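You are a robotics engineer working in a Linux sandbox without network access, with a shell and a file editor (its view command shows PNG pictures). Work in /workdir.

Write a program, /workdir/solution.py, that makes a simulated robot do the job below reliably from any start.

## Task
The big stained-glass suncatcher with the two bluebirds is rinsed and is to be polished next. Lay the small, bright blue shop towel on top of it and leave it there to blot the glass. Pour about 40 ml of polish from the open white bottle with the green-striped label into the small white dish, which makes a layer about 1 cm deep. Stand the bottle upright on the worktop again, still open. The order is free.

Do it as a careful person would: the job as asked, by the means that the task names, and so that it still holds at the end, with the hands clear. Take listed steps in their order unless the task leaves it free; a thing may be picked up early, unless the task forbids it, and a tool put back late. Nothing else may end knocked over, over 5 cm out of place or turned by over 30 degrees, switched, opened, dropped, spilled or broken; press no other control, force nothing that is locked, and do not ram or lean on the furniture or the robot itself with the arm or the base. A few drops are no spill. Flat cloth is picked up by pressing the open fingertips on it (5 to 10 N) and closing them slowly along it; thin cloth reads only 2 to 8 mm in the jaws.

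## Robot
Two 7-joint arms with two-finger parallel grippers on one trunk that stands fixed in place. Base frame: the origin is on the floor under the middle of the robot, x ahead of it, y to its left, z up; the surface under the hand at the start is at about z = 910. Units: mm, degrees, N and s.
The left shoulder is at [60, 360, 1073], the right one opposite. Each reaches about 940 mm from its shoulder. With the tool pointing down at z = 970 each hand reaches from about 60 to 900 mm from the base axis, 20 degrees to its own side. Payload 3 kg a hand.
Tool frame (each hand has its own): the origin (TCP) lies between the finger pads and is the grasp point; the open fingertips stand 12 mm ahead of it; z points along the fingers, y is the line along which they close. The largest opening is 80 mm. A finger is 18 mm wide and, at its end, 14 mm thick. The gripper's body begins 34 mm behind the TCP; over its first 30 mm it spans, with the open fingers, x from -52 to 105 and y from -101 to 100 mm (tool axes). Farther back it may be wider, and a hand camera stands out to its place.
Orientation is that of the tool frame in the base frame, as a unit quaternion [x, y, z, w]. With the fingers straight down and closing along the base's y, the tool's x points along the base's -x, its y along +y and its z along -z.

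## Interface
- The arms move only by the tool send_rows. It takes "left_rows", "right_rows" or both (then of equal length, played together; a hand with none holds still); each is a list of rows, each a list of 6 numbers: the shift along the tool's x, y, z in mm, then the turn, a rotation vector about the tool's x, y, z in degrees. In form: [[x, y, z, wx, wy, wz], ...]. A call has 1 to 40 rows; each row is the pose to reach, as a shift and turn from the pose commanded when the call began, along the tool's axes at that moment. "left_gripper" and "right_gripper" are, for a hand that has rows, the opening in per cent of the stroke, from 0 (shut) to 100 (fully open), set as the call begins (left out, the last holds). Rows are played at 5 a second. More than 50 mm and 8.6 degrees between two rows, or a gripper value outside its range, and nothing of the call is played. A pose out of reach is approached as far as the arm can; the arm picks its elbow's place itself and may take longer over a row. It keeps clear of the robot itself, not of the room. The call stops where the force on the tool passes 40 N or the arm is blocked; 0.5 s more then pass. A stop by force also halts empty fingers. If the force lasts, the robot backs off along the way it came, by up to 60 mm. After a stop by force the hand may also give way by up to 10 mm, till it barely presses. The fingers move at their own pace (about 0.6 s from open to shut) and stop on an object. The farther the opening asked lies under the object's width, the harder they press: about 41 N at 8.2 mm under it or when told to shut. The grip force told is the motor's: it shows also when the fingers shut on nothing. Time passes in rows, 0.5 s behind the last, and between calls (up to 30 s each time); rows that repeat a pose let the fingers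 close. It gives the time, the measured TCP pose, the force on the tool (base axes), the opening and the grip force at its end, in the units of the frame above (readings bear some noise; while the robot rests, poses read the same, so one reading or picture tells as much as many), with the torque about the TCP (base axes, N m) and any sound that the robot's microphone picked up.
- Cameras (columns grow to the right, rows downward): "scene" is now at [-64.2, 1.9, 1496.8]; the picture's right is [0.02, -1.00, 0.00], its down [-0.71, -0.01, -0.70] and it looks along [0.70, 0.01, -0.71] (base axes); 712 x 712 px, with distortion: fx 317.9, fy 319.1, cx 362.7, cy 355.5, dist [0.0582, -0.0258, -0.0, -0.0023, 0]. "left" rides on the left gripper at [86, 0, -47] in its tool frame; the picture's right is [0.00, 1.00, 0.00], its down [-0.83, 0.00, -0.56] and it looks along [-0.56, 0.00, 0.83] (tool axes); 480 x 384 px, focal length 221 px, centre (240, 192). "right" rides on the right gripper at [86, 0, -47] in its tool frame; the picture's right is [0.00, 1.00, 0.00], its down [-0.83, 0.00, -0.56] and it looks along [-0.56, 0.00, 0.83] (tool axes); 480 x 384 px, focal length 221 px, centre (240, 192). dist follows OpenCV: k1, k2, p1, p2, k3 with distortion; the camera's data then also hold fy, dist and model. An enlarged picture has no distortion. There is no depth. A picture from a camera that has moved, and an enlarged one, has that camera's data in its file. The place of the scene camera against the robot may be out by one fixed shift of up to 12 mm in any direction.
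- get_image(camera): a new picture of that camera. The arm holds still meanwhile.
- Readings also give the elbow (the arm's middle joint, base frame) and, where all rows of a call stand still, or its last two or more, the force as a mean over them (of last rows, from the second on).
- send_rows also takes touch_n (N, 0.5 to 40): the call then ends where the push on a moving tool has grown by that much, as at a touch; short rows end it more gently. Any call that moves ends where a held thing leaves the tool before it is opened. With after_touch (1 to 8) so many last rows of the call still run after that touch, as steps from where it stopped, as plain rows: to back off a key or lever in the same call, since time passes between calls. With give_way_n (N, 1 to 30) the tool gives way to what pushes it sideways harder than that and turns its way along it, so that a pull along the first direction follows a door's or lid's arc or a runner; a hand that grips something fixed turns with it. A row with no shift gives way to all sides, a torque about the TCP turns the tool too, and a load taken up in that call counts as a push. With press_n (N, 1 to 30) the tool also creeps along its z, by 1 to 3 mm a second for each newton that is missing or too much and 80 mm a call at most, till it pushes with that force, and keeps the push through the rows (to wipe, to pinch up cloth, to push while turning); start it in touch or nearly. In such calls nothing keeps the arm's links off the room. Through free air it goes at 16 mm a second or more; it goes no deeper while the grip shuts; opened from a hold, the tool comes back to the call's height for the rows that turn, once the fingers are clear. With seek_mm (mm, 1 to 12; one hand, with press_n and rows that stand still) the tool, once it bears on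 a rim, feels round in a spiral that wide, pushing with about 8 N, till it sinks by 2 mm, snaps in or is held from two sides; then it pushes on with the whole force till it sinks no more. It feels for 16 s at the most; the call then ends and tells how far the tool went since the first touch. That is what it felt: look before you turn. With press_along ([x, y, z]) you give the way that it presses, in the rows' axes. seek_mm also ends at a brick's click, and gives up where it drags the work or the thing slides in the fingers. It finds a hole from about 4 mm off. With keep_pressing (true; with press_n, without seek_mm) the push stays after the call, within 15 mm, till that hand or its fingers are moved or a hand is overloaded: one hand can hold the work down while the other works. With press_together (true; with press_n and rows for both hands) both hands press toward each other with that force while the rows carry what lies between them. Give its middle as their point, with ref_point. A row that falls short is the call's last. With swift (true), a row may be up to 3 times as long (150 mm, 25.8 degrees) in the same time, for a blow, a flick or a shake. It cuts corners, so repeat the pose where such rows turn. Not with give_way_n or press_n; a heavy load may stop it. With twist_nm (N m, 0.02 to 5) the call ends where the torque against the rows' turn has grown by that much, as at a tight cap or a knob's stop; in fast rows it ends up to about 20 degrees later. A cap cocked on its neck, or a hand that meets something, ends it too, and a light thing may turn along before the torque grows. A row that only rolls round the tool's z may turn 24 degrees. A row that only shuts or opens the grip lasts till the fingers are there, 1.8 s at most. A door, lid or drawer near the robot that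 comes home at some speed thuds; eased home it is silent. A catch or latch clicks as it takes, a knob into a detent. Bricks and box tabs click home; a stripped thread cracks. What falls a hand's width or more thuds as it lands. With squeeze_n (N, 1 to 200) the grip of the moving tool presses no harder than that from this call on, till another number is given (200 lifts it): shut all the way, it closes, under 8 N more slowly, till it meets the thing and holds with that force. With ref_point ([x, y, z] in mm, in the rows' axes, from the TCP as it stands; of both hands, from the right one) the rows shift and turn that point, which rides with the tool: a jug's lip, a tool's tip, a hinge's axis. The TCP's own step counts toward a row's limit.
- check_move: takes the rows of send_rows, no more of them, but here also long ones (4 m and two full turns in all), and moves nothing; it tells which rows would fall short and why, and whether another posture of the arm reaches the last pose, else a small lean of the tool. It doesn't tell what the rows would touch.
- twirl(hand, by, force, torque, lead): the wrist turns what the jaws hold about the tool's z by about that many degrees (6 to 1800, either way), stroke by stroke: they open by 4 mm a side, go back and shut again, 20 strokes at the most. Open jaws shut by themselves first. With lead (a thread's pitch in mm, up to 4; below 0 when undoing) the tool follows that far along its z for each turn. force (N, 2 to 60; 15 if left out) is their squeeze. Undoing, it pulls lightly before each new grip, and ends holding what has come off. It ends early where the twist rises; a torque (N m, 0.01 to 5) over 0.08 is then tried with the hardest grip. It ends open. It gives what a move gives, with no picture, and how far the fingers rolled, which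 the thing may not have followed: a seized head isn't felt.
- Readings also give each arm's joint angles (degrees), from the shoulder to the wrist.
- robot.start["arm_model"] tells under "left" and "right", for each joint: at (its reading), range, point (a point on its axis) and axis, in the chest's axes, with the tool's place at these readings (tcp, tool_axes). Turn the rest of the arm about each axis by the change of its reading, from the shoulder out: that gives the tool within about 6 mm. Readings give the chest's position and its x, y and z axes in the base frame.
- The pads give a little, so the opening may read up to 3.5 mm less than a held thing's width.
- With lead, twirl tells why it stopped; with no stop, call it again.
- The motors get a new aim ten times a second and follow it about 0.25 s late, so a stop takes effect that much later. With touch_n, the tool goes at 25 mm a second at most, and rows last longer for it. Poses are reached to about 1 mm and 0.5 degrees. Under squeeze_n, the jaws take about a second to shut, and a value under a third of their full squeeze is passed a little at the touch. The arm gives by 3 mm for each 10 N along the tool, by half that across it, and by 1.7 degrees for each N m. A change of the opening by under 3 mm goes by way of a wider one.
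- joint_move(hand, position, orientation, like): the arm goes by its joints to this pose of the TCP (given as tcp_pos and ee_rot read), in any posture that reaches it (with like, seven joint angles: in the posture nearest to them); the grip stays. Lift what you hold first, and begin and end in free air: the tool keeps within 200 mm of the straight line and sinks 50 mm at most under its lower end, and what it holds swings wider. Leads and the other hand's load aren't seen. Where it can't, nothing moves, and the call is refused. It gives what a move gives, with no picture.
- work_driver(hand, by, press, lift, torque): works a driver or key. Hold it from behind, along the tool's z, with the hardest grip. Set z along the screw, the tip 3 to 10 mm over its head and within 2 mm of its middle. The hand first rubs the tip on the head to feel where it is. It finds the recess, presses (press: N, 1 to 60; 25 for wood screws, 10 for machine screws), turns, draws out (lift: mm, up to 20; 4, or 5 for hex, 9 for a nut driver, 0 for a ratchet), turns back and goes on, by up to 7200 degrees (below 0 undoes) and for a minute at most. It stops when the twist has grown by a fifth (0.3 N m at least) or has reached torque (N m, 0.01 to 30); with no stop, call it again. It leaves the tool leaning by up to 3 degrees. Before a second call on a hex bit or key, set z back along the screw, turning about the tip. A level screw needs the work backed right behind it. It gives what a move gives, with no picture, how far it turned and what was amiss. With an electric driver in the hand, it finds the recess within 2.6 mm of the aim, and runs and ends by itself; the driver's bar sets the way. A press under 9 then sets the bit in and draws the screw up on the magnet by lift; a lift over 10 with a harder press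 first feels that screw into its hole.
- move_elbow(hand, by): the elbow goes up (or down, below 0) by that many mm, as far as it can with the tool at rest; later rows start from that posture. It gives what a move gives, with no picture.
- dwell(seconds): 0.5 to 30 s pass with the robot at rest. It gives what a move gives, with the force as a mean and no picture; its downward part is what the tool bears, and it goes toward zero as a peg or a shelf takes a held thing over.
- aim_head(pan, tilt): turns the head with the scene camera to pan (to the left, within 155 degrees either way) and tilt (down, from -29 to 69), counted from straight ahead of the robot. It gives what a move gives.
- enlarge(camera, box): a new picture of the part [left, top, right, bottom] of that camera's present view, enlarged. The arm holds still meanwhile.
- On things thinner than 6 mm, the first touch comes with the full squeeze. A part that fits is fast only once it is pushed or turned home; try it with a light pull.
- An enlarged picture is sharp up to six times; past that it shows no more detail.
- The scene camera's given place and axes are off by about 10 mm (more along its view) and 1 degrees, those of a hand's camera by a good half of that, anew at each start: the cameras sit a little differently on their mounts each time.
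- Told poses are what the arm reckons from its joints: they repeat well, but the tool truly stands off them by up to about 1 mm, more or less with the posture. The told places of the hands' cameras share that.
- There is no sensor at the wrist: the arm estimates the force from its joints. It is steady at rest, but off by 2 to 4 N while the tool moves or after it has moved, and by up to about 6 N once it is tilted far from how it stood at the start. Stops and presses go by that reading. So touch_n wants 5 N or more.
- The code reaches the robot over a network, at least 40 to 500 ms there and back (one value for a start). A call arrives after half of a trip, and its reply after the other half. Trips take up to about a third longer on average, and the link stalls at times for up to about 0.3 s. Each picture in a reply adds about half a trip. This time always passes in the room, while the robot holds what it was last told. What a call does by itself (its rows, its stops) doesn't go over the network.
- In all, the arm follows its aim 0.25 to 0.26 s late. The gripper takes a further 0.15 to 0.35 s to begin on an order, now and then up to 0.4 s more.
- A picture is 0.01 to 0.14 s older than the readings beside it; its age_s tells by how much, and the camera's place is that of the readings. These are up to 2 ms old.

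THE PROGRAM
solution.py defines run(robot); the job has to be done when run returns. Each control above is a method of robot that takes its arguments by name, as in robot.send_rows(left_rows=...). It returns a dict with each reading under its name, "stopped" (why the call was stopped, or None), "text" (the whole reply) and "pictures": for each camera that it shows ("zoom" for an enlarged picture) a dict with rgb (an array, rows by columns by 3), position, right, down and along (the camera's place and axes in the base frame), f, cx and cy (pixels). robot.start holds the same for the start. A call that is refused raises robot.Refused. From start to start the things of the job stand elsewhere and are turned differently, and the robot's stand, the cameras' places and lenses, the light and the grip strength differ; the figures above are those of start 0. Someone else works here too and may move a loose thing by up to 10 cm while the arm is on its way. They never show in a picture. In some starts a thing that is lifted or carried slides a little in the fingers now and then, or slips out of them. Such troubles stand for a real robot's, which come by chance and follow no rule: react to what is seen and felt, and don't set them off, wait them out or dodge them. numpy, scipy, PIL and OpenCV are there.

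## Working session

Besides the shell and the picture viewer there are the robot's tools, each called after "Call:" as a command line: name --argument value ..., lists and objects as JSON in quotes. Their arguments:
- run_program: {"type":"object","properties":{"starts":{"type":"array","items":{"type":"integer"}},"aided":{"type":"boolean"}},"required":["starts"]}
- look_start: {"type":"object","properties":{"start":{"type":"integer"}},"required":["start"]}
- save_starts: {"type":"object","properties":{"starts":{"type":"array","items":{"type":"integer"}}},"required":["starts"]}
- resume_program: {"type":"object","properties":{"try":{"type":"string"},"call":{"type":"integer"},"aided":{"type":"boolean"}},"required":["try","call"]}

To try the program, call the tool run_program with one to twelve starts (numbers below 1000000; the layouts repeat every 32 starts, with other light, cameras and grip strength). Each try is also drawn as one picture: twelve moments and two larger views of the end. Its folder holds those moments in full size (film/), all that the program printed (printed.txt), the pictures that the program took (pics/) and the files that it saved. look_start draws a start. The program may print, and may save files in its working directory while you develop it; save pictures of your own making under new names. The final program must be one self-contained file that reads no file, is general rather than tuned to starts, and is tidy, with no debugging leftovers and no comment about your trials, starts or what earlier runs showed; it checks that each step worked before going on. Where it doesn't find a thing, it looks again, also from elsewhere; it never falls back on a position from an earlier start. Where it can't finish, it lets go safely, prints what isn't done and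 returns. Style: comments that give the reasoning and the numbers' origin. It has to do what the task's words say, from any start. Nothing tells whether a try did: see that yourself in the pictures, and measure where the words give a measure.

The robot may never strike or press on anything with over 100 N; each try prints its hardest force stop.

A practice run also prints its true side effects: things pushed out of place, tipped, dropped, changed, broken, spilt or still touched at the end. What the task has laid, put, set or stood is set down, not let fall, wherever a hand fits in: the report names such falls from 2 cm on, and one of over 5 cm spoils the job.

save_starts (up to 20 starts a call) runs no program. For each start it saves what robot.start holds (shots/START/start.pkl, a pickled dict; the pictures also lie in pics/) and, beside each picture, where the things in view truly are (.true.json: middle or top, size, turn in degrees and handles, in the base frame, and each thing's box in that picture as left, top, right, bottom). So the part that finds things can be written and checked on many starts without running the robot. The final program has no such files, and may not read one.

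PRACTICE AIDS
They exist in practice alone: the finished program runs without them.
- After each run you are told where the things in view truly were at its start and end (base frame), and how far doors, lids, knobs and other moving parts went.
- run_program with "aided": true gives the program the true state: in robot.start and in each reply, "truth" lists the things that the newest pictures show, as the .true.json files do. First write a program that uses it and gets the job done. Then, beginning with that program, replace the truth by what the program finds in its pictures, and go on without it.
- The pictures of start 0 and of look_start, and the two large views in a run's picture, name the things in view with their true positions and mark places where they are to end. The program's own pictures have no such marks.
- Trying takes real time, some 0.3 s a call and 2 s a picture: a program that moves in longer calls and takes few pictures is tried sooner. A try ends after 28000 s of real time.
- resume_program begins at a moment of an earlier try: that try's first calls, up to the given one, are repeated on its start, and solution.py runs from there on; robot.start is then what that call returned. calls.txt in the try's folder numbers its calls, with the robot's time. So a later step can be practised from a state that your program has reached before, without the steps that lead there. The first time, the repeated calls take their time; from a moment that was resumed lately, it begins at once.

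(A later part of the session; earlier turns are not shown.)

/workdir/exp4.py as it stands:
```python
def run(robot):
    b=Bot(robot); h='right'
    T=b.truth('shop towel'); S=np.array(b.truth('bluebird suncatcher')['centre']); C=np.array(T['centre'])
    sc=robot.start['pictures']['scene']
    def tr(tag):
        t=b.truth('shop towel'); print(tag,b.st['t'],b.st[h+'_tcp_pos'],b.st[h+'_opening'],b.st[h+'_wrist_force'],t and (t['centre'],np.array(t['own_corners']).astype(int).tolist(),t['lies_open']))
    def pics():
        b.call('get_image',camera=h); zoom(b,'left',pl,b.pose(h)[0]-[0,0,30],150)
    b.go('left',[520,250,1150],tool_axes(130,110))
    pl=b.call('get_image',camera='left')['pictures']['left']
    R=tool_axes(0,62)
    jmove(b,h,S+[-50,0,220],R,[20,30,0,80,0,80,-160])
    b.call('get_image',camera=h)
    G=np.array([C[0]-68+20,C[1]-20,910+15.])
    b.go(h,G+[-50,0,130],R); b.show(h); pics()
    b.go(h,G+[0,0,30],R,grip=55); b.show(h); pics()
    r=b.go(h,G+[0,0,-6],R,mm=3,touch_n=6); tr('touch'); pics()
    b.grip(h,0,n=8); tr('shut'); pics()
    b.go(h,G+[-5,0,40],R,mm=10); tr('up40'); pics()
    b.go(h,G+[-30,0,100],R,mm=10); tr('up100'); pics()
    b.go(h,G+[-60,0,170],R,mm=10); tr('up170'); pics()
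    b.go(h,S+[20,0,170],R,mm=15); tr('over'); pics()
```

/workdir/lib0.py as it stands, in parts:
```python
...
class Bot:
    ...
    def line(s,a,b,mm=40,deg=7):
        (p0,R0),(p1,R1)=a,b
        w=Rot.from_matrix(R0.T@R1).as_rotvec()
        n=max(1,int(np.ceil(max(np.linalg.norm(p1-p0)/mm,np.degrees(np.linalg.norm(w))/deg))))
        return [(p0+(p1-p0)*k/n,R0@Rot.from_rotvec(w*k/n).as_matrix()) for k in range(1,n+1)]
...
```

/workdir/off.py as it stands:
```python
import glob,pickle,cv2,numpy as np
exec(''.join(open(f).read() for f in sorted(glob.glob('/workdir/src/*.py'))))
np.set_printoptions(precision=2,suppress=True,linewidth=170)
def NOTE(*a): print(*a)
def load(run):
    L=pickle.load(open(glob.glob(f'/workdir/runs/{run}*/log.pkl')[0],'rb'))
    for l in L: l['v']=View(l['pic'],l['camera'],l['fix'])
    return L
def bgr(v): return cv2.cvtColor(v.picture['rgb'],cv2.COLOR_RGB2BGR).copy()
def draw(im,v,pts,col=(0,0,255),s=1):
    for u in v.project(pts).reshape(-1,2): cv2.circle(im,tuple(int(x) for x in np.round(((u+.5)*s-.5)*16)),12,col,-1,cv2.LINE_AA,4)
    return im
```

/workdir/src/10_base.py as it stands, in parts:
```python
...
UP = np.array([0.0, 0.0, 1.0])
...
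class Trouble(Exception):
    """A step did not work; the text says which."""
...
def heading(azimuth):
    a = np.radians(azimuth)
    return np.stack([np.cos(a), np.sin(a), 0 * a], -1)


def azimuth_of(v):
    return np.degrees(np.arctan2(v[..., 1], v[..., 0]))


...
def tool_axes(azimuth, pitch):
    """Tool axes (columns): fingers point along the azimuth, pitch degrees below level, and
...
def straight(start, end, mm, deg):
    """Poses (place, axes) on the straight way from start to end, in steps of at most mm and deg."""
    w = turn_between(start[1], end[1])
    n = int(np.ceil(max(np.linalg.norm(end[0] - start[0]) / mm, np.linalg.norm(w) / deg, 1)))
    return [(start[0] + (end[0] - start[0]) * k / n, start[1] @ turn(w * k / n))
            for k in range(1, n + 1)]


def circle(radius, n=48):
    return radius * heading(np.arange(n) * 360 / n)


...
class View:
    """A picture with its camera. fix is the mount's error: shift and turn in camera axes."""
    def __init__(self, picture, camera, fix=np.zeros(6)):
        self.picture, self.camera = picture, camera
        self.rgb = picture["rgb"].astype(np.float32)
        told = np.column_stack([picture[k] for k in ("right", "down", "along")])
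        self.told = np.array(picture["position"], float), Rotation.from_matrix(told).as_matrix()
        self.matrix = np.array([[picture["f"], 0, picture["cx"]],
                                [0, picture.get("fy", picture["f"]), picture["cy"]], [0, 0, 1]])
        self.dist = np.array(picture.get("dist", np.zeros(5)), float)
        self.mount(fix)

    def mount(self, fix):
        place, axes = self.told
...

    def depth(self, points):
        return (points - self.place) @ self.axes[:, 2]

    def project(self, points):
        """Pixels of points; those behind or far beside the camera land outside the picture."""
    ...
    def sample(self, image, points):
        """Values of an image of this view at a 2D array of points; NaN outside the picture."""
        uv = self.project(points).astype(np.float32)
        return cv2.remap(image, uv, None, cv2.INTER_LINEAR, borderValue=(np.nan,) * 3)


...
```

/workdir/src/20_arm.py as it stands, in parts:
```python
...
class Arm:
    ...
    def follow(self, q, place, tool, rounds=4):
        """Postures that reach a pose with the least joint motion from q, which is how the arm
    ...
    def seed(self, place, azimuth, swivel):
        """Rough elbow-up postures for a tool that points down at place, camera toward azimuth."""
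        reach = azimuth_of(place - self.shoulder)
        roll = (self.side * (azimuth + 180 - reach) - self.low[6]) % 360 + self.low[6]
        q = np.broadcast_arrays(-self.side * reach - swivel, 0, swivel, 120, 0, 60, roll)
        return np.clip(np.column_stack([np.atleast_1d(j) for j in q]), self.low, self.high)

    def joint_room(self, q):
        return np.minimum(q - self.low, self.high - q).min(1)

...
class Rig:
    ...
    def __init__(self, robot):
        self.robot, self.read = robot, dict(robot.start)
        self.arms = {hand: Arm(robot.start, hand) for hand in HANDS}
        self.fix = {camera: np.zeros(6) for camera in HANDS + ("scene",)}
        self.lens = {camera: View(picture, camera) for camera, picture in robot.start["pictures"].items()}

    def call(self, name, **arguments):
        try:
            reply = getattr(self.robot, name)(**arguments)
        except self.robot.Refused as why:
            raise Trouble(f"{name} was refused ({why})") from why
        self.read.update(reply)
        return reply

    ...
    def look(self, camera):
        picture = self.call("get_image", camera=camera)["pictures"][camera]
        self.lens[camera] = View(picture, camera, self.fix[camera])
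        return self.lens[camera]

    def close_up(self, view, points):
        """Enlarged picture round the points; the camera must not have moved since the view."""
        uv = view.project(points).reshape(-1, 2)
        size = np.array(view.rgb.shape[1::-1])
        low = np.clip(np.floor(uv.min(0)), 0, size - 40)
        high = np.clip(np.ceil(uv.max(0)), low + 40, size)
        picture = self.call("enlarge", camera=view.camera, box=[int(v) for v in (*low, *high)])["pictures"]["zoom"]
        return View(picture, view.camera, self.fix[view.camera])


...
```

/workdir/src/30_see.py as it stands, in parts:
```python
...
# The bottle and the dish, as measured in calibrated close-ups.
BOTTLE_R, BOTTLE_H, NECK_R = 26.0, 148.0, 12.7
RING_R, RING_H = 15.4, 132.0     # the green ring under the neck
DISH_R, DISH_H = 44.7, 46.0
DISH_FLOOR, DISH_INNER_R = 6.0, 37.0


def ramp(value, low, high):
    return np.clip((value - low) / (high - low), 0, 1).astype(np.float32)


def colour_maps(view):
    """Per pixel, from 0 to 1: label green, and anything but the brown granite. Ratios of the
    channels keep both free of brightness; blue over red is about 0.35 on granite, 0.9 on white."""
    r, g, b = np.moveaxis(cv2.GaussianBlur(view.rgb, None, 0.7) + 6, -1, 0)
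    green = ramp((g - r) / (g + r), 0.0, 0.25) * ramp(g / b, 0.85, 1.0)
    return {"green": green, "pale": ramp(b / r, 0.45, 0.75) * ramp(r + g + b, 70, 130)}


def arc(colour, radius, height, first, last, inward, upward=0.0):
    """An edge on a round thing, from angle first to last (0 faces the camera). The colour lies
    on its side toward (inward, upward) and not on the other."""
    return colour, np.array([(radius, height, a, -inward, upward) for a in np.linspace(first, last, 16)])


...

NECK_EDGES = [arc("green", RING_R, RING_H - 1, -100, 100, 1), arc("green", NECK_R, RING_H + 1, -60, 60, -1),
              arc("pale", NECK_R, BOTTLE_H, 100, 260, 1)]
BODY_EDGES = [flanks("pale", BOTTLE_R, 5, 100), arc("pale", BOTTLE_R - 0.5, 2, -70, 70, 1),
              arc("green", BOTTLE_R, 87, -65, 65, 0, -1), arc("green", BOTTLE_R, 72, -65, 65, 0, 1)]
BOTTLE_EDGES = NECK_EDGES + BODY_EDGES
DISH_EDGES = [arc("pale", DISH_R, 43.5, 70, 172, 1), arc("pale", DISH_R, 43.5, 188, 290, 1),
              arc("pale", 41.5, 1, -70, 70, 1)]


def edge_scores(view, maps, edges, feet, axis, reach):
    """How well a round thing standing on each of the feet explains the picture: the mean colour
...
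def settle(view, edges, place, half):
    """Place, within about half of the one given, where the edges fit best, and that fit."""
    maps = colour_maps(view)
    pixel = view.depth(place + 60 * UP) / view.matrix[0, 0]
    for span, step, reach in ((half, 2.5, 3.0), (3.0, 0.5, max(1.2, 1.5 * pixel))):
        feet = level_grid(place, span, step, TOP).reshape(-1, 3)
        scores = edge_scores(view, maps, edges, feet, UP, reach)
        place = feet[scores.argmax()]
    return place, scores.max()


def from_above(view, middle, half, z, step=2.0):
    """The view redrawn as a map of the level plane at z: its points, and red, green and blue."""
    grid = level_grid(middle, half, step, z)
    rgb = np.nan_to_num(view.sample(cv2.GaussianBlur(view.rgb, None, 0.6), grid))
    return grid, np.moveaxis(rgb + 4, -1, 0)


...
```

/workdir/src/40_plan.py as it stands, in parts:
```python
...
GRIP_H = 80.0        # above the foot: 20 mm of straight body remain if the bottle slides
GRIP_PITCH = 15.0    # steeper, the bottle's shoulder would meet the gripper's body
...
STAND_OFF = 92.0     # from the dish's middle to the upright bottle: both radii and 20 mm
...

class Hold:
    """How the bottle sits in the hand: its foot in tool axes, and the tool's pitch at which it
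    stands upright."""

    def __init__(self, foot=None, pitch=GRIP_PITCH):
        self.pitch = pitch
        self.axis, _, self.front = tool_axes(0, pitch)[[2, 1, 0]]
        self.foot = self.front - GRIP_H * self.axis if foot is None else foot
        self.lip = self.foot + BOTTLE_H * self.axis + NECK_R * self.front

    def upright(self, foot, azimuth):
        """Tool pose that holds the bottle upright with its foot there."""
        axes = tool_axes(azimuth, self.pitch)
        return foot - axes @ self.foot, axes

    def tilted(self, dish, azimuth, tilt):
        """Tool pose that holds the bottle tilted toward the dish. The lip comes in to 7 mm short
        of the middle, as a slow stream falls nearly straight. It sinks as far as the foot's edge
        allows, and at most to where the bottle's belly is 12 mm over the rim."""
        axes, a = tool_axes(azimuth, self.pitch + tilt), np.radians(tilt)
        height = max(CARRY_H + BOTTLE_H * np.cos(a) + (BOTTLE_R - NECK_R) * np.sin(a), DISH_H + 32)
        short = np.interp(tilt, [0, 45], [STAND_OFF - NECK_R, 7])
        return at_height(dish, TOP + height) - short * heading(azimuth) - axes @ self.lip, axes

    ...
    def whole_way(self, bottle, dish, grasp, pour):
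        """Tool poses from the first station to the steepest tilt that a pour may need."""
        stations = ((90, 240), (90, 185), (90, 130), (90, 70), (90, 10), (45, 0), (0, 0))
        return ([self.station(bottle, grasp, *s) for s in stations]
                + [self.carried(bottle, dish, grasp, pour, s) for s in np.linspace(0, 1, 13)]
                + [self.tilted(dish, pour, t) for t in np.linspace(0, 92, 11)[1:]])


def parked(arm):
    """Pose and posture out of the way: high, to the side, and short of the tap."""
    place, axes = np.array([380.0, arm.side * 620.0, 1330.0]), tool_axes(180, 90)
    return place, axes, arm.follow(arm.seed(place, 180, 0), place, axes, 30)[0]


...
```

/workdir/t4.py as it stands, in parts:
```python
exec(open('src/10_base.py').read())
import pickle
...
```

```bash
cd /workdir; cat > t8.py <<'E'
from off import *
L=load('015')
D=L[5]['dish']+[.3,.2,0]
rows=[]
for i in (5,17,21,23,25,27,29,31):
    v=L[i]['v']
    a=300+np.arange(-110,110.1,.4)
    z=np.arange(30,-5,-.25)
    P=D+37.5*heading(a)[None]+z[:,None,None]*UP
    im=np.nan_to_num(v.sample(v.rgb,P))
    br=np.clip((np.log((im[...,2]+6)/(im[...,0]+6))+.15)*700,0,255).astype(np.uint8)
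    im=np.ascontiguousarray(np.clip(im*1.5,0,255).astype(np.uint8)[...,::-1])
    for zz in (0,5,10,15,20): cv2.line(im,(0,int((30-zz)/.25)),(12,int((30-zz)/.25)),(0,0,255),1)
    cv2.putText(im,str(L[i]['tilt']),(20,20),0,.6,(0,0,255),2)
    rows.append(np.hstack([im,cv2.cvtColor(br,cv2.COLOR_GRAY2BGR)])); print(v.place-D, L[i]['read']['t'])
cv2.imwrite('v/a.png',np.vstack(rows))
E
python3 t8.py; cat runs/015_start9/pics/$(ls runs/015_start9/pics | grep left.json | tail -3 | head -1); python3 -c "
import pickle;L=pickle.load(open('/workdir/runs/015_start9/log.pkl','rb'))
for l in L[:4]+L[5:33:2]: print(l.get('tilt'),l['read']['left_wrist_force'],l['read']['left_torque'],l['read']['left_opening'])"
```

```text
[  3.74   5.89 112.94] 69.5
[  2.01   8.86 112.15] 90.3
[  1.62   9.06 111.14] 97.2
[  1.31  11.18 111.43] 100.7
[  1.21  10.78 111.8 ] 104.2
[  0.29  10.27 110.98] 107.6
[  0.85  10.59 110.67] 111.1
[  0.3   10.89 111.28] 114.5
{"position": [468.8, 367.3, 1065.9], "right": [0.8677, 0.497, -0.0026], "down": [0.4701, -0.8191, 0.3288], "along": [0.1613, -0.2865, -0.9444], "f": 220.8, "cx": 240.0, "cy": 192.0, "age_s": 0.042}None [1.5, 3.4, -0.1] [0.0, -0.07, 0.09] 50.8
None [0.3, 2.7, -3.5] [0.08, -0.11, -0.12] 50.8
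None [1.1, 1.8, -1.9] [-0.04, -0.16, 0.08] 50.8
45 [-0.3, 0.2, -1.0] [0.01, -0.06, -0.13] 50.8
76.0 [0.6, 0.0, -2.1] [0.01, 0.1, -0.03] 50.8
77.0 [0.3, 0.5, -0.8] [-0.02, 0.12, -0.1] 50.8
78.0 [0.2, -0.1, -1.7] [0.0, 0.09, -0.14] 50.8
79.0 [-0.3, -0.1, -2.3] [0.04, 0.07, -0.14] 50.8
80.0 [-0.1, -0.8, -1.6] [0.05, 0.1, -0.06] 50.8
81.0 [-0.5, -0.5, -3.3] [0.05, 0.0, -0.06] 50.8
82.0 [-0.3, 0.2, -2.2] [-0.03, 0.02, -0.08] 50.8
83.0 [0.6, -0.5, -2.5] [0.04, 0.04, -0.06] 50.8
84.0 [0.0, -0.5, -1.7] [0.05, -0.09, -0.01] 50.8
85.0 [0.0, -0.3, -2.2] [0.06, 0.1, 0.01] 50.8
86.0 [0.1, -0.5, -1.5] [0.14, 0.21, -0.01] 50.8
86 [0.0, -0.6, -1.5] [0.05, 0.14, -0.01] 50.8
86 [-0.1, -0.1, -2.2] [-0.01, 0.17, 0.0] 50.8
86 [0.2, -1.2, -3.1] [0.18, 0.16, -0.03] 50.8
```

View /workdir/v/a.png

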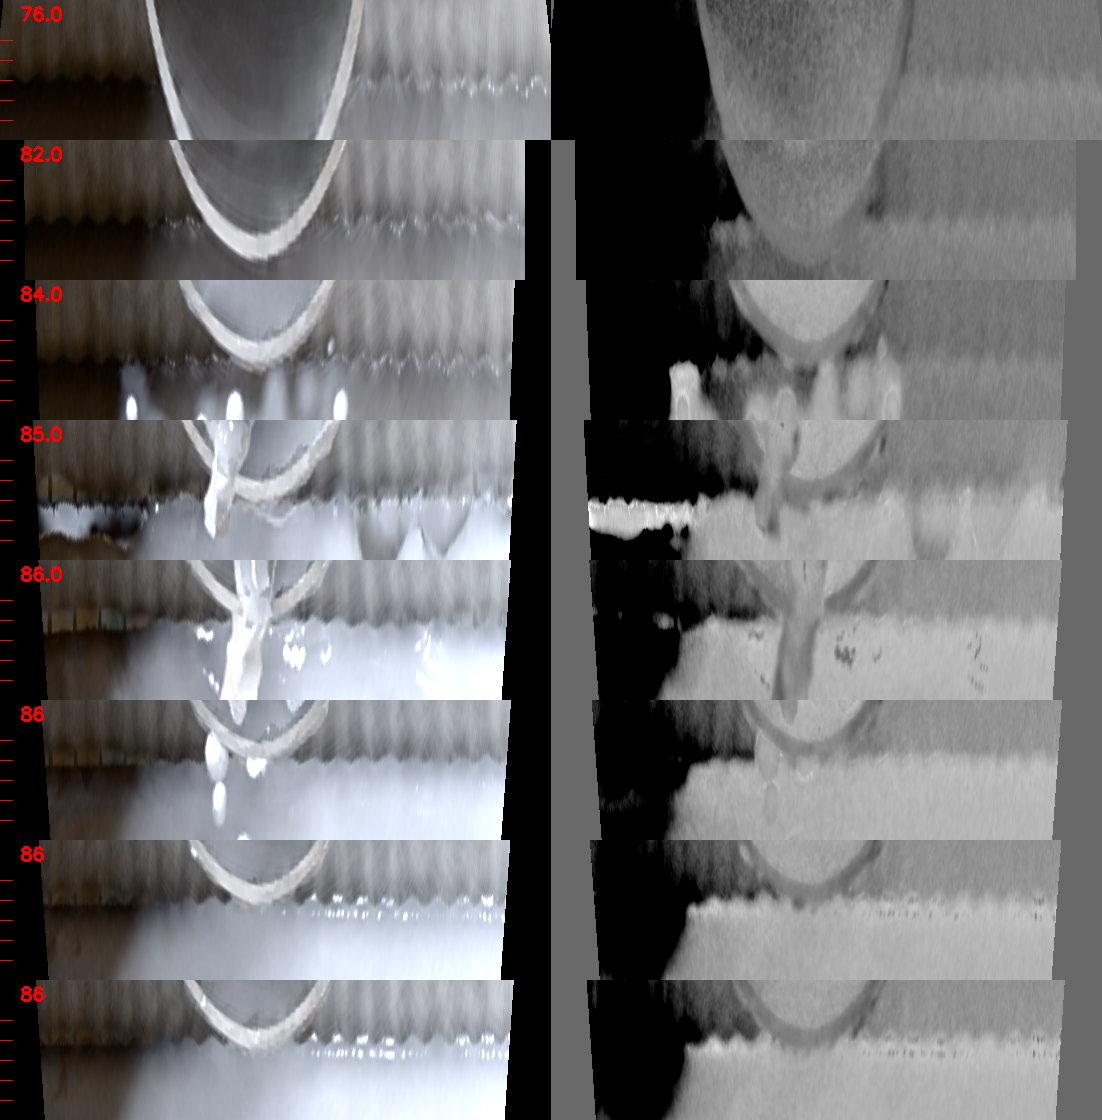

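```bash
cd /workdir; cat > t9.py <<'E'
from off import *
L=load('015')
ims=[]
for i in (0,25):
    l=L[i]; v=l['v']; r=l['read']
    pl,ax=np.array(r['left_tcp_pos']),Rotation.from_quat(r['left_ee_rot']).as_matrix()
    H=Hold(); foot=pl+ax@H.foot; a=ax@H.axis; f=ax@H.front; s=np.cross(a,f)
    im=cv2.resize(bgr(v),None,fx=2.5,fy=2.5,interpolation=cv2.INTER_CUBIC)
    c=circle(1,48); ring=c[:,:1]*f+c[:,1:2]*s
    for R,Z,col in ((12.7,148,(0,0,255)),(11.6,148,(255,0,0)),(15.4,131,(0,255,255)),(12.7,133,(255,0,255))):
        draw(im,v,foot+R*ring+Z*a,col,2.5)
    ims.append(im[230:900,170:830])
cv2.imwrite('v/a.png',np.hstack(ims))
for l in L[5:33:2]:
    ax=Rotation.from_quat(l['read']['left_ee_rot']).as_matrix(); print(l['tilt'],round(np.degrees(np.arccos((ax@Hold().axis)[2])),2),end=' | ')
E
python3 t9.py
```

```text
76.0 75.88 | 77.0 77.06 | 78.0 78.01 | 79.0 78.99 | 80.0 79.95 | 81.0 81.16 | 82.0 81.89 | 83.0 82.96 | 84.0 84.05 | 85.0 85.06 | 86.0 85.86 | 86 86.15 | 86 86.14 | 86 85.76 | 
```

View /workdir/v/a.png

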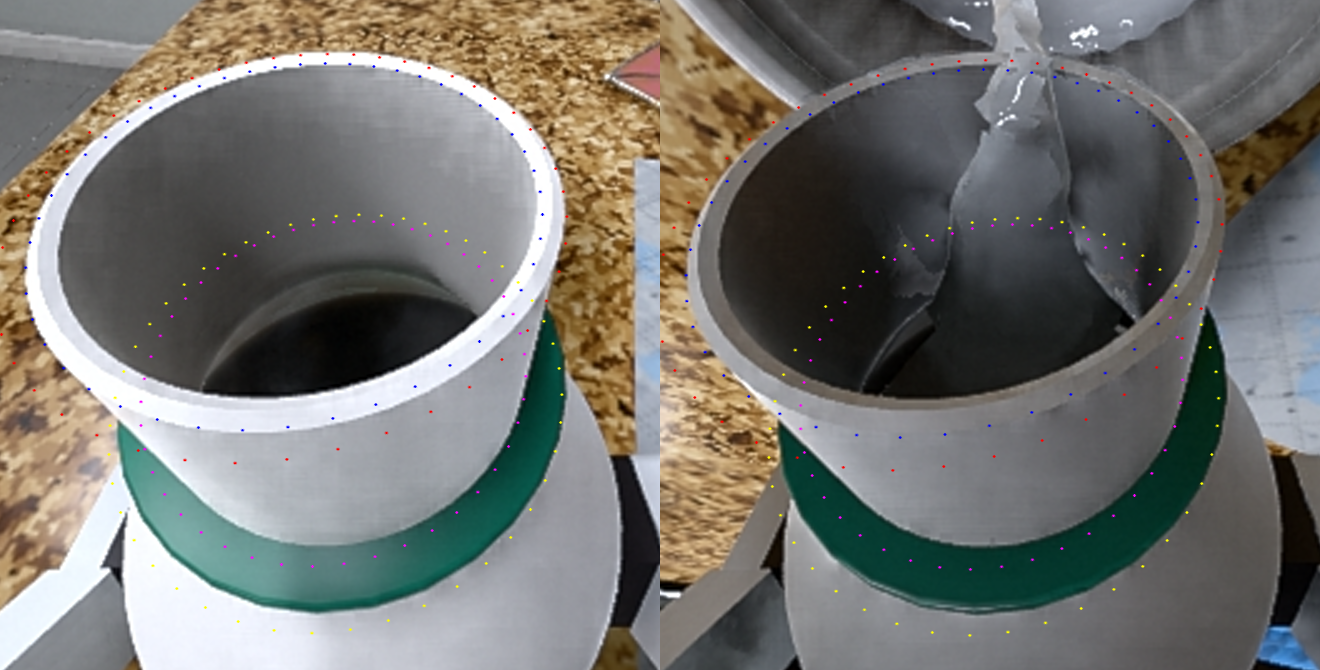

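```bash
cd /workdir; cat > t10.py <<'E'
from off import *
L=load('015'); L13=load('013')
print([(i,l['tag'],l['camera']) for i,l in enumerate(L13)])
def maps_of(v):
    m=colour_maps(v); m['light']=np.log(cv2.GaussianBlur(v.rgb[...,2],None,.7)+6); return m
def edges(g):
    ri,R,Z,rn,Zn=g
    return [arc('light',ri,148,-168,168,-1),arc('green',R,Z,-85,85,1),arc('green',rn,Zn,-55,55,-1)]
def frame(l):
    r=l['read']; pl,ax=np.array(r['left_tcp_pos']),Rotation.from_quat(r['left_ee_rot']).as_matrix()
    H=Hold(); return pl+ax@H.foot,ax@H.axis,ax@H.front
views=[(l['v'],maps_of(l['v']),*frame(l)) for l in (L[0],L[4],L[5])]
x=np.array([0,0,11,14.5,131,12.2,133.])
for reach in (.8,.5,.3):
    def f(x):
        return -sum(edge_scores(v,m,edges(x[2:]),(ft+x[0]*fr+x[1]*np.cross(a,fr))[None],a,reach)[0] for v,m,ft,a,fr in views)
    r=minimize(f,x,method='Nelder-Mead',options=dict(initial_simplex=np.vstack([x,x+np.eye(7)*.5]),maxiter=3000,xatol=.01,fatol=1e-5)); x=r.x; print(x,-r.fun/3)
ims=[]
v,m,ft,a,fr=views[0]; s=np.cross(a,fr); ft=ft+x[0]*fr+x[1]*s
im=cv2.resize(bgr(v),None,fx=2.5,fy=2.5,interpolation=cv2.INTER_CUBIC)
c=circle(1,48); ring=c[:,:1]*fr+c[:,1:2]*s
for R,Z,col in ((x[2],148,(0,0,255)),(x[3],x[4],(0,255,255)),(x[5],x[6],(255,0,255))): draw(im,v,ft+R*ring+Z*a,col,2.5)
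ims.append(im[230:900,170:830])
v=L[6]['v']; ft,a,fr=frame(L[6]); s=np.cross(a,fr); ft=ft+x[0]*fr+x[1]*s; ring=c[:,:1]*fr+c[:,1:2]*s
im=cv2.resize(bgr(v),None,fx=2,fy=2,interpolation=cv2.INTER_CUBIC)
for R,Z,col in ((x[2],148,(0,0,255)),(x[3],x[4],(0,255,255)),(x[5],x[6],(255,0,255))): draw(im,v,ft+R*ring+Z*a,col,2)
ims.append(im[0:670,600:1260])
cv2.imwrite('v/a.png',np.hstack(ims))
E
python3 t10.py
```

```text
[(0, 'scene', 'scene'), (1, 'scenezoom', 'scene'), (2, 'cal', 'left'), (3, 'cal', 'left'), (4, 'cal', 'left'), (5, 'cal', 'left'), (6, 'bottle', 'left'), (7, 'bottlezoom', 'left'), (8, 'bottle', 'left'), (9, 'bottlezoom', 'left'), (10, 'dish', 'left'), (11, 'dishzoom', 'left'), (12, 'dish', 'left'), (13, 'dishzoom', 'left'), (14, 'scene', 'scene'), (15, 'scenezoom', 'scene'), (16, 'cal', 'right'), (17, 'cal', 'right'), (18, 'cal', 'right'), (19, 'cal', 'right'), (20, 'bottlescene', 'scene'), (21, 'dishscene', 'scene')]
[  0.64  -0.51  10.59  15.49 130.62  12.26 134.11] 0.9500455856323242
[  0.68  -0.57  10.85  15.27 131.09  12.33 133.88] 0.8832751909891764
[  0.69  -0.53  11.    15.21 131.81  12.38 133.49] 0.7687023480733236
```

View /workdir/v/a.png

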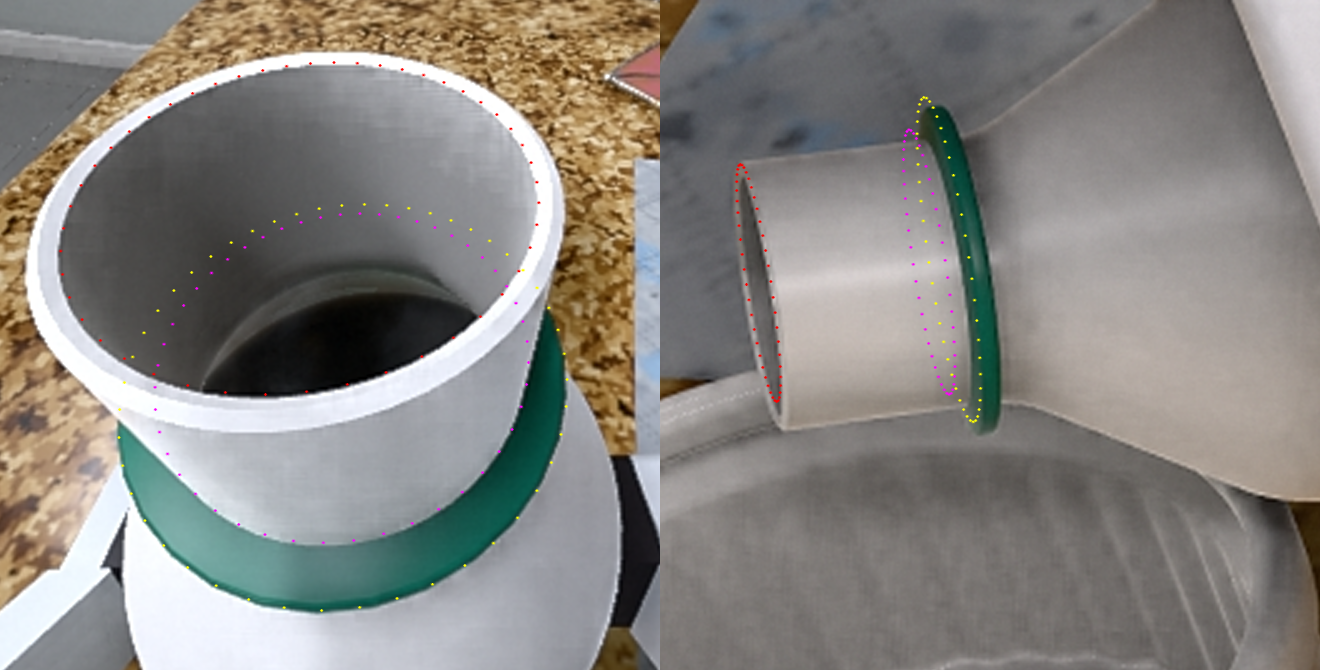

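```bash
cd /workdir; cat exp5.py; echo ------; grep -n "towel" -i exp4.py exp6.py | head; cat t2.py; ls runs/012_start9/pics | grep png
```

```text
def run(robot):
    b=Bot(robot); h='right'
    S=np.array([708,-232,925.])
    def tr(tag):
        t=b.truth('shop towel'); s=b.truth('bluebird suncatcher'); print(tag,b.st['t'],b.st[h+'_tcp_pos'],b.st[h+'_opening'],b.st[h+'_wrist_force'],t and (t['centre'],np.array(t['own_corners']).astype(int).tolist(),t['lies_open']),s and (s['centre'],s['tilt']))
    def pics():
        b.call('get_image',camera=h); b.call('enlarge',camera='scene',box=[365,225,515,375])
    R=tool_axes(0,62); x=-52
    b.go(h,S+[x,35,110],R,mm=15); tr('a')
    b.go(h,S+[x,30,85],R,mm=8); tr('b'); pics()
    b.go(h,S+[x,-5,65],R,mm=8); tr('c')
    b.go(h,S+[x,-35,50],R,mm=8); tr('d'); pics()
    b.go(h,S+[x,-20,22],R,mm=5,touch_n=5); tr('e'); pics()
    b.grip(h,45,n=6); tr('open'); pics()
    b.go(h,S+[x-25,-20,70],R,mm=8); tr('up')
    b.go(h,S+[x-25,-20,200],R,mm=30); tr('up'); pics()
------
exp4.py:3:    T=b.truth('shop towel'); S=np.array(b.truth('bluebird suncatcher')['centre']); C=np.array(T['centre'])
exp4.py:6:        t=b.truth('shop towel'); print(tag,b.st['t'],b.st[h+'_tcp_pos'],b.st[h+'_opening'],b.st[h+'_wrist_force'],t and (t['centre'],np.array(t['own_corners']).astype(int).tolist(),t['lies_open']))
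for f in ('10_base','20_arm','30_see','40_plan'): exec(open(f'src/{f}.py').read())
import pickle,json,time
np.set_printoptions(precision=0,suppress=True,linewidth=150)
for s in range(32):
    st=pickle.load(open(f'shots/{s}/start.pkl','rb')); T={t['name']:t for t in json.load(open(f'shots/{s}/pics/000_scene.true.json'))['things']}
    B=at_height(T['polish bottle']['centre'],TOP);D=at_height(T['polish dish']['centre'],TOP)
    arms={h:Arm(st,h) for h in HANDS}
    t=time.time(); o=[plan_pours(arms,h,B,D) for h in HANDS]
    print(s,B[:2],D[:2],*[f'| {p[0][0]:.2f} {p[0][1]} {p[0][2]:.0f} {p[0][3]:.0f} {p[0][4]}' if p else '| -' for p in o])
print(time.time()-t, parked(arms['left']), parked(arms['right'])[2])
035_right.png
036_zoom.png
040_right.png
041_zoom.png
043_right.png
044_zoom.png
047_right.png
048_zoom.png
051_right.png
052_zoom.png
```

```bash
cd /workdir; cp -r src src_old1; python3 - <<'E'
import re
# ---- base
s=open('src/10_base.py').read()
s=s.replace("""        self.mount(fix)

    def mount(""","""        self.hidden = None
        self.mount(fix)

    def mount(""")
s=s.replace("""    def depth(self, points):""","""    def hide(self, points):
        \"\"\"Blank (as NaN) the outline of a thing in the foreground, given by points on it.\"\"\"
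        self.hidden = points
        if points is not None:
            outline = cv2.convexHull(np.round(self.project(points)).astype(np.int32))
            self.rgb[cv2.fillConvexPoly(np.zeros(self.rgb.shape[:2], np.uint8), outline, 1) > 0] = np.nan
        return self

    def depth(self, points):""")
open('src/10_base.py','w').write(s)
s=open('src/20_arm.py').read()
s=s.replace("""        self.lens = {camera: View(picture, camera) for camera, picture in robot.start["pictures"].items()}
""","")
s=s.replace("""        picture = self.call("get_image", camera=camera)["pictures"][camera]
        self.lens[camera] = View(picture, camera, self.fix[camera])
        return self.lens[camera]
""","""        return View(self.call("get_image", camera=camera)["pictures"][camera], camera, self.fix[camera])
""")
s=s.replace("return View(picture, view.camera, self.fix[view.camera])","return View(picture, view.camera, self.fix[view.camera]).hide(view.hidden)")
s=s.replace("""    def joint_room(self, q):""","""    def posture(self, place, azimuth, pitch):
        \"\"\"Pose and plain elbow-up posture for a tool that points more or less down.\"\"\"
        axes = tool_axes(azimuth, pitch)
        return place, axes, self.follow(self.seed(place, azimuth, 0), place, axes, 30)[0]

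    def joint_room(self, q):""")
open('src/20_arm.py','w').write(s)

s=open('src/30_see.py').read()
s=s.replace("""BOTTLE_R, BOTTLE_H, NECK_R = 26.0, 148.0, 12.7
RING_R, RING_H = 15.4, 132.0     # the green ring under the neck
DISH_R, DISH_H = 44.7, 46.0
DISH_FLOOR, DISH_INNER_R = 6.0, 37.0
""","""BOTTLE_R, BOTTLE_H, BODY_H = 26.0, 148.0, 100.0
NECK_R, MOUTH_R = 12.6, 11.2     # outside and inside
RING_R, RING_H = 15.5, 131.3     # the green ring under the neck
DISH_R, DISH_H = 45.0, 46.0
DISH_FLOOR, DISH_INNER_R = 7.6, 37.5
""")
s=s.replace("""    \"\"\"Per pixel, from 0 to 1: label green, and anything but the brown granite. Ratios of the
    channels keep both free of brightness; blue over red is about 0.35 on granite, 0.9 on white.\"\"\"""","""    \"\"\"Per pixel, from 0 to 1: label green, and anything but the brown granite (blue over red is
    about 0.35 on it and 0.9 on white). Ratios, and differences of the logarithm "light", do not
    depend on the exposure.\"\"\"""")
s=s.replace("""ramp(r + g + b, 70, 130)}""","""ramp(r + g + b, 70, 130), "light": np.log(b)}""")
s=s.replace("""NECK_EDGES = [arc("green", RING_R, RING_H - 1, -100, 100, 1), arc("green", NECK_R, RING_H + 1, -60, 60, -1),
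              arc("pale", NECK_R, BOTTLE_H, 100, 260, 1)]
""","""RING_EDGES = [arc("green", RING_R, RING_H, -90, 90, 1), arc("green", NECK_R, RING_H + 1.5, -55, 55, -1)]
NECK_EDGES = RING_EDGES + [arc("pale", NECK_R, BOTTLE_H, 100, 260, 1)]
MOUTH_EDGES = RING_EDGES + [arc("light", MOUTH_R, BOTTLE_H, -169, 169, -1)]
""")
s=s.replace("""DISH_EDGES = [arc("pale", DISH_R, 43.5, 70, 172, 1), arc("pale", DISH_R, 43.5, 188, 290, 1),
              arc("pale", 41.5, 1, -70, 70, 1)]
""","""DISH_EDGES = [arc("pale", DISH_R, DISH_H - 1, 70, 172, 1), arc("pale", DISH_R, DISH_H - 1, 188, 290, 1),
              arc("pale", 41.5, 1, -70, 70, 1)]
RIM_EDGES = [arc("light", DISH_R, DISH_H - 1, first, first + 66, 1) for first in (75, 147, 219)]
""")
s=s.replace("""    for span, step, reach in ((half, 2.5, 3.0), (3.0, 0.5, max(1.2, 1.5 * pixel))):""","""    for span, step, reach in ((half, 2.5, 3.0), (3.0, 0.5, max(1.2, 1.5 * pixel)), (0.6, 0.15, max(0.6, 1.5 * pixel))):""")
s=s.replace("""def from_above(""","""def polish_depth(view, dish):
    \"\"\"Depth of the layer in the dish: the polish is lighter than the wall, so its edge is the
    greatest step in light that runs level along the far wall.\"\"\"
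    heights = np.arange(DISH_FLOOR - 4, DISH_FLOOR + 24, 0.1)
    wall = DISH_INNER_R * heading(azimuth_of(dish - view.place) + np.arange(-55, 55.1, 0.5))
    strip = view.sample(colour_maps(view)["light"], dish + wall + heights[:, None, None] * UP)
    seen = np.isfinite(strip[heights > DISH_FLOOR]).all(0)
    if seen.sum() < 40:
        raise Trouble("the dish's far wall is hidden")
    steps = -gaussian_filter1d(strip[:, seen], 6, axis=0, order=1)
    profile = np.nan_to_num(steps).mean(1)
    NOTE("depth", seen.sum(), round(heights[profile.argmax()], 1), round(profile.max() * 15, 2))
    return heights[profile.argmax()] - DISH_FLOOR


def from_above(""")
open('src/30_see.py','w').write(s)

s=open('src/40_plan.py').read()
a=s.index('class Hold:'); b=s.index('    def upright(')
s=s[:a]+'''LOOK_TILT = 30.0     # at this tilt the camera sees over the mouth into the dish
MOST_TILT = 92.0     # a little past level; the bottle's belly then keeps only about 40 ml


class Hold:
    """How the bottle sits in the hand, in tool axes. The pads leave it three ways to slide: its
    ring goes up and forward, and it leans forward about the ring."""

    def __init__(self, up=0.0, forward=0.0, lean=0.0):
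        front, _, axis = tool_axes(0, GRIP_PITCH)
        ring = (1 + forward) * front + (RING_H - GRIP_H + up) * axis
        self.pitch = GRIP_PITCH - lean               # of the tool, when the bottle is upright
        self.front, _, self.axis = tool_axes(0, self.pitch)
        self.foot = ring - RING_H * self.axis
        self.lip = self.foot + BOTTLE_H * self.axis + NECK_R * self.front

    def is_firm(self):
        """Whether the 18 mm pads still lie on the straight body, near its middle line."""
        return -self.foot @ self.axis < BODY_H - 11 and abs(self.foot @ self.front) < 8 and abs(self.pitch - GRIP_PITCH) < 7

    def outline(self):
        """Points round the upper part of the bottle, 1 mm outside it."""
        round_it = circle(1, 24) @ [self.front, [0, 1, 0], self.axis]
        return np.concatenate([self.foot + (radius + 1) * round_it + height * self.axis for radius, height in
                               ((NECK_R, BOTTLE_H), (RING_R, RING_H), (BOTTLE_R, BODY_H), (BOTTLE_R, 0))])

'''+s[b:]
s=s.replace("(0, 0))\n\n\nLOOK_TILT","(0, 0))\nLOOK_TILT")
s=s.replace("""        \"\"\"Tool pose that holds the bottle tilted toward the dish. The lip comes in to 7 mm short
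        of the middle, as a slow stream falls nearly straight. It sinks as far as the foot's edge
        allows, and at most to where the bottle's belly is 12 mm over the rim.\"\"\"""","""        \"\"\"Tool pose that holds the bottle tilted toward the dish. The lip first draws back to let
        the camera see, then comes in to 7 mm short of the middle, as a slow stream falls nearly
        straight. It sinks as far as the foot's edge allows, and at most to where the bottle's
        belly is 12 mm over the rim.\"\"\"""")
s=s.replace("np.interp(tilt, [0, 45], [STAND_OFF - NECK_R, 7])","np.interp(tilt, [0, LOOK_TILT, 60], [STAND_OFF - NECK_R, 100, 7])")
s=s.replace("for t in np.linspace(0, 92, 11)[1:]])","for t in (*range(10, 90, 10), MOST_TILT)])")
s=s.replace("""    place, axes = np.array([380.0, arm.side * 620.0, 1330.0]), tool_axes(180, 90)
    return place, axes, arm.follow(arm.seed(place, 180, 0), place, axes, 30)[0]
""","""    return arm.posture(np.array([380.0, arm.side * 620.0, 1330.0]), 180, 90)
""")
open('src/40_plan.py','w').write(s)
E
python3 t2.py
```

```text
0 [405. 330.] [423. 234.] | 0.91 left 105 105 [-54. -28.  82. 112. -35. 116. -64.] | 0.95 right 99 135 [ 72.   6. -21. 107.  93.  47.  73.]
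1 [277. -32.] [298. 283.] | 0.07 left -150 -150 [121. -40. -78. 117.  35.  89.  77.] | 0.82 right 165 165 [  8.   6.  16. 102.  50. 130.  50.]
2 [296. 161.] [292. 304.] | -0.00 left -150 -150 [ 90. -35. -73. 118.  31. 114.  66.] | 0.67 right 150 150 [ 36.  12.  -1.  96.  67. 108.  65.]
3 [325. 225.] [367. 356.] | 0.43 left -150 -150 [ 90.  -6. -93. 108.  37. 137.  42.] | 0.83 right 135 135 [ 61.  10. -24. 101.  77.  94.  68.]
4 [339. 167.] [462. 682.] | 1.16 left 105 105 [-71. -28. 116.  90. -27. 138. -53.] | -
5 [369. 186.] [395. 340.] | 0.61 left 135 135 [-104.  -40.  122.   68.  -15.  153.  -51.] | 0.93 right 135 135 [ 54.  13. -25.  97.  76. 100.  67.]
6 [471. 107.] [348. 244.] | 0.45 left 105 105 [-109.  -65.  113.   33.  -20.  147.  -86.] | 1.10 right 114 150 [ 58.   4. -38. 109.  77.  89.  67.]
7 [338. 108.] [331. 337.] | 0.21 left -150 -150 [108. -24. -89. 109.  38. 116.  62.] | 0.85 right 150 150 [ 25.  14.   4.  94.  63. 113.  63.]
8 [324.  -9.] [321. 181.] | 0.49 left -150 -150 [126. -50. -82. 110.  25.  91.  83.] | 1.16 right 165 165 [ 53.  19. -37.  88.  59. 139.  47.]
9 [493. 253.] [467. 368.] | 1.04 left 120 120 [-108.  -50.  114.   65.  -24.  135.  -74.] | -
10 [303.  65.] [339. 350.] | 0.25 left -150 -150 [ 98. -18. -78. 114.  44. 113.  61.] | 0.86 right 150 150 [ 22.   5.   4. 105.  62. 114.  59.]
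11 [455. 115.] [389. 241.] | 0.70 left 105 105 [-99. -57. 114.  50. -22. 141. -79.] | 1.10 right 117 135 [ 59.   4. -38. 109.  76.  91.  67.]
12 [360.  59.] [460. 319.] | 0.94 left -120 -120 [ 38. -20. -30. 130.  59.  99.  64.] | 0.71 right 12 30 [ 50. -38.  25. 147. -72.  49. -75.]
13 [477.  48.] [408. 424.] | 0.73 left -120 -120 [107. -34. -87. 110.  40.  85.  76.] | -
14 [376.  -9.] [313. 344.] | 0.09 left -135 -135 [114. -41. -80. 114.  35.  85.  79.] | 0.63 right 168 150 [ 20.  28.   2.  71.  53. 139.  56.]
15 [349. 141.] [357. 321.] | 0.39 left -150 -150 [108. -23. -93. 106.  37. 120.  60.] | 0.96 right 150 150 [ 25.  19.   6.  87.  64. 111.  66.]
16 [427. 262.] [304. 299.] | 0.08 left 120 120 [-89. -44. 103.  85. -23. 130. -69.] | 0.76 right 132 150 [35. 27.  0. 77. 74. 92. 75.]
17 [418. 289.] [441. 499.] | 1.03 left 135 135 [-103.  -42.  110.   79.  -21.  140.  -64.] | -
18 [501. 219.] [477. 369.] | 1.05 left 102 120 [-92. -42. 114.  78. -30. 122. -72.] | -
19 [444.  75.] [414. 422.] | 0.76 left -135 -135 [ 120.  -31. -100.  100.   39.  103.   71.] | -
20 [265.  -6.] [385. 327.] | 0.56 left -150 -150 [103. -23. -71. 119.  46. 101.  66.] | 0.96 right 135 135 [ 54. -23. -32. 132.  57.  99.  64.]
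21 [486. -10.] [461. 360.] | 1.00 left -120 -120 [118. -38. -89. 108.  38.  77.  80.] | -
22 [452. 149.] [370. 356.] | 0.45 left -135 -135 [113. -38. -97.  98.  32. 108.  73.] | 0.83 right 135 135 [ 45.  25. -27.  82.  79. 111.  68.]
23 [438. 182.] [335. 371.] | 0.23 left -135 -135 [107. -37. -95. 100.  32. 111.  71.] | 0.72 right 135 135 [ 49.  25. -28.  82.  80. 109.  69.]
24 [498. 129.] [414. 428.] | 0.77 left -120 -120 [105. -35. -93. 105.  37.  95.  75.] | -
25 [449. 214.] [318. 302.] | 0.16 left 120 120 [-99. -51. 109.  68. -21. 138. -73.] | 0.85 right 132 150 [31. 25.  0. 79. 72. 97. 73.]
26 [272. 307.] [379. 297.] | 0.55 left -150 -150 [ 60. -19. -68. 115.  25. 137.  43.] | 0.64 right 114 150 [ 14.  -4.  41. 117.  90.  57.  71.]
27 [321. 130.] [324. 513.] | 0.42 left 165 165 [-112.  -39.  117.   69.   25.  166.  -10.] | -
28 [298.  82.] [427. 380.] | 0.81 left -135 -135 [ 72. -32. -56. 130.  44.  99.  68.] | -
29 [407. 154.] [355.  38.] | 1.11 left -132 -150 [ 25.   2. -31. 107.  54. 127.  51.] | 0.98 right 132 150 [16. 12. 13. 97. 69. 96. 68.]
30 [295. 179.] [303. 416.] | 0.06 left 150 150 [-93. -35. 109.  82.   1. 157. -34.] | -
31 [437.  26.] [351. 465.] | 0.45 left -120 -120 [ 96. -27. -77. 118.  48.  85.  72.] | -
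1.7794930934906006 (array([ 380.,  620., 1330.]), array([[-1.,  0., -0.],
       [ 0.,  1.,  0.],
       [ 0.,  0., -1.]]), array([[-39., -22.,  -0., 103.,   0.,  99., -39.]])) [[-39. -22.  -0. 103.   0.  99. -39.]]
```

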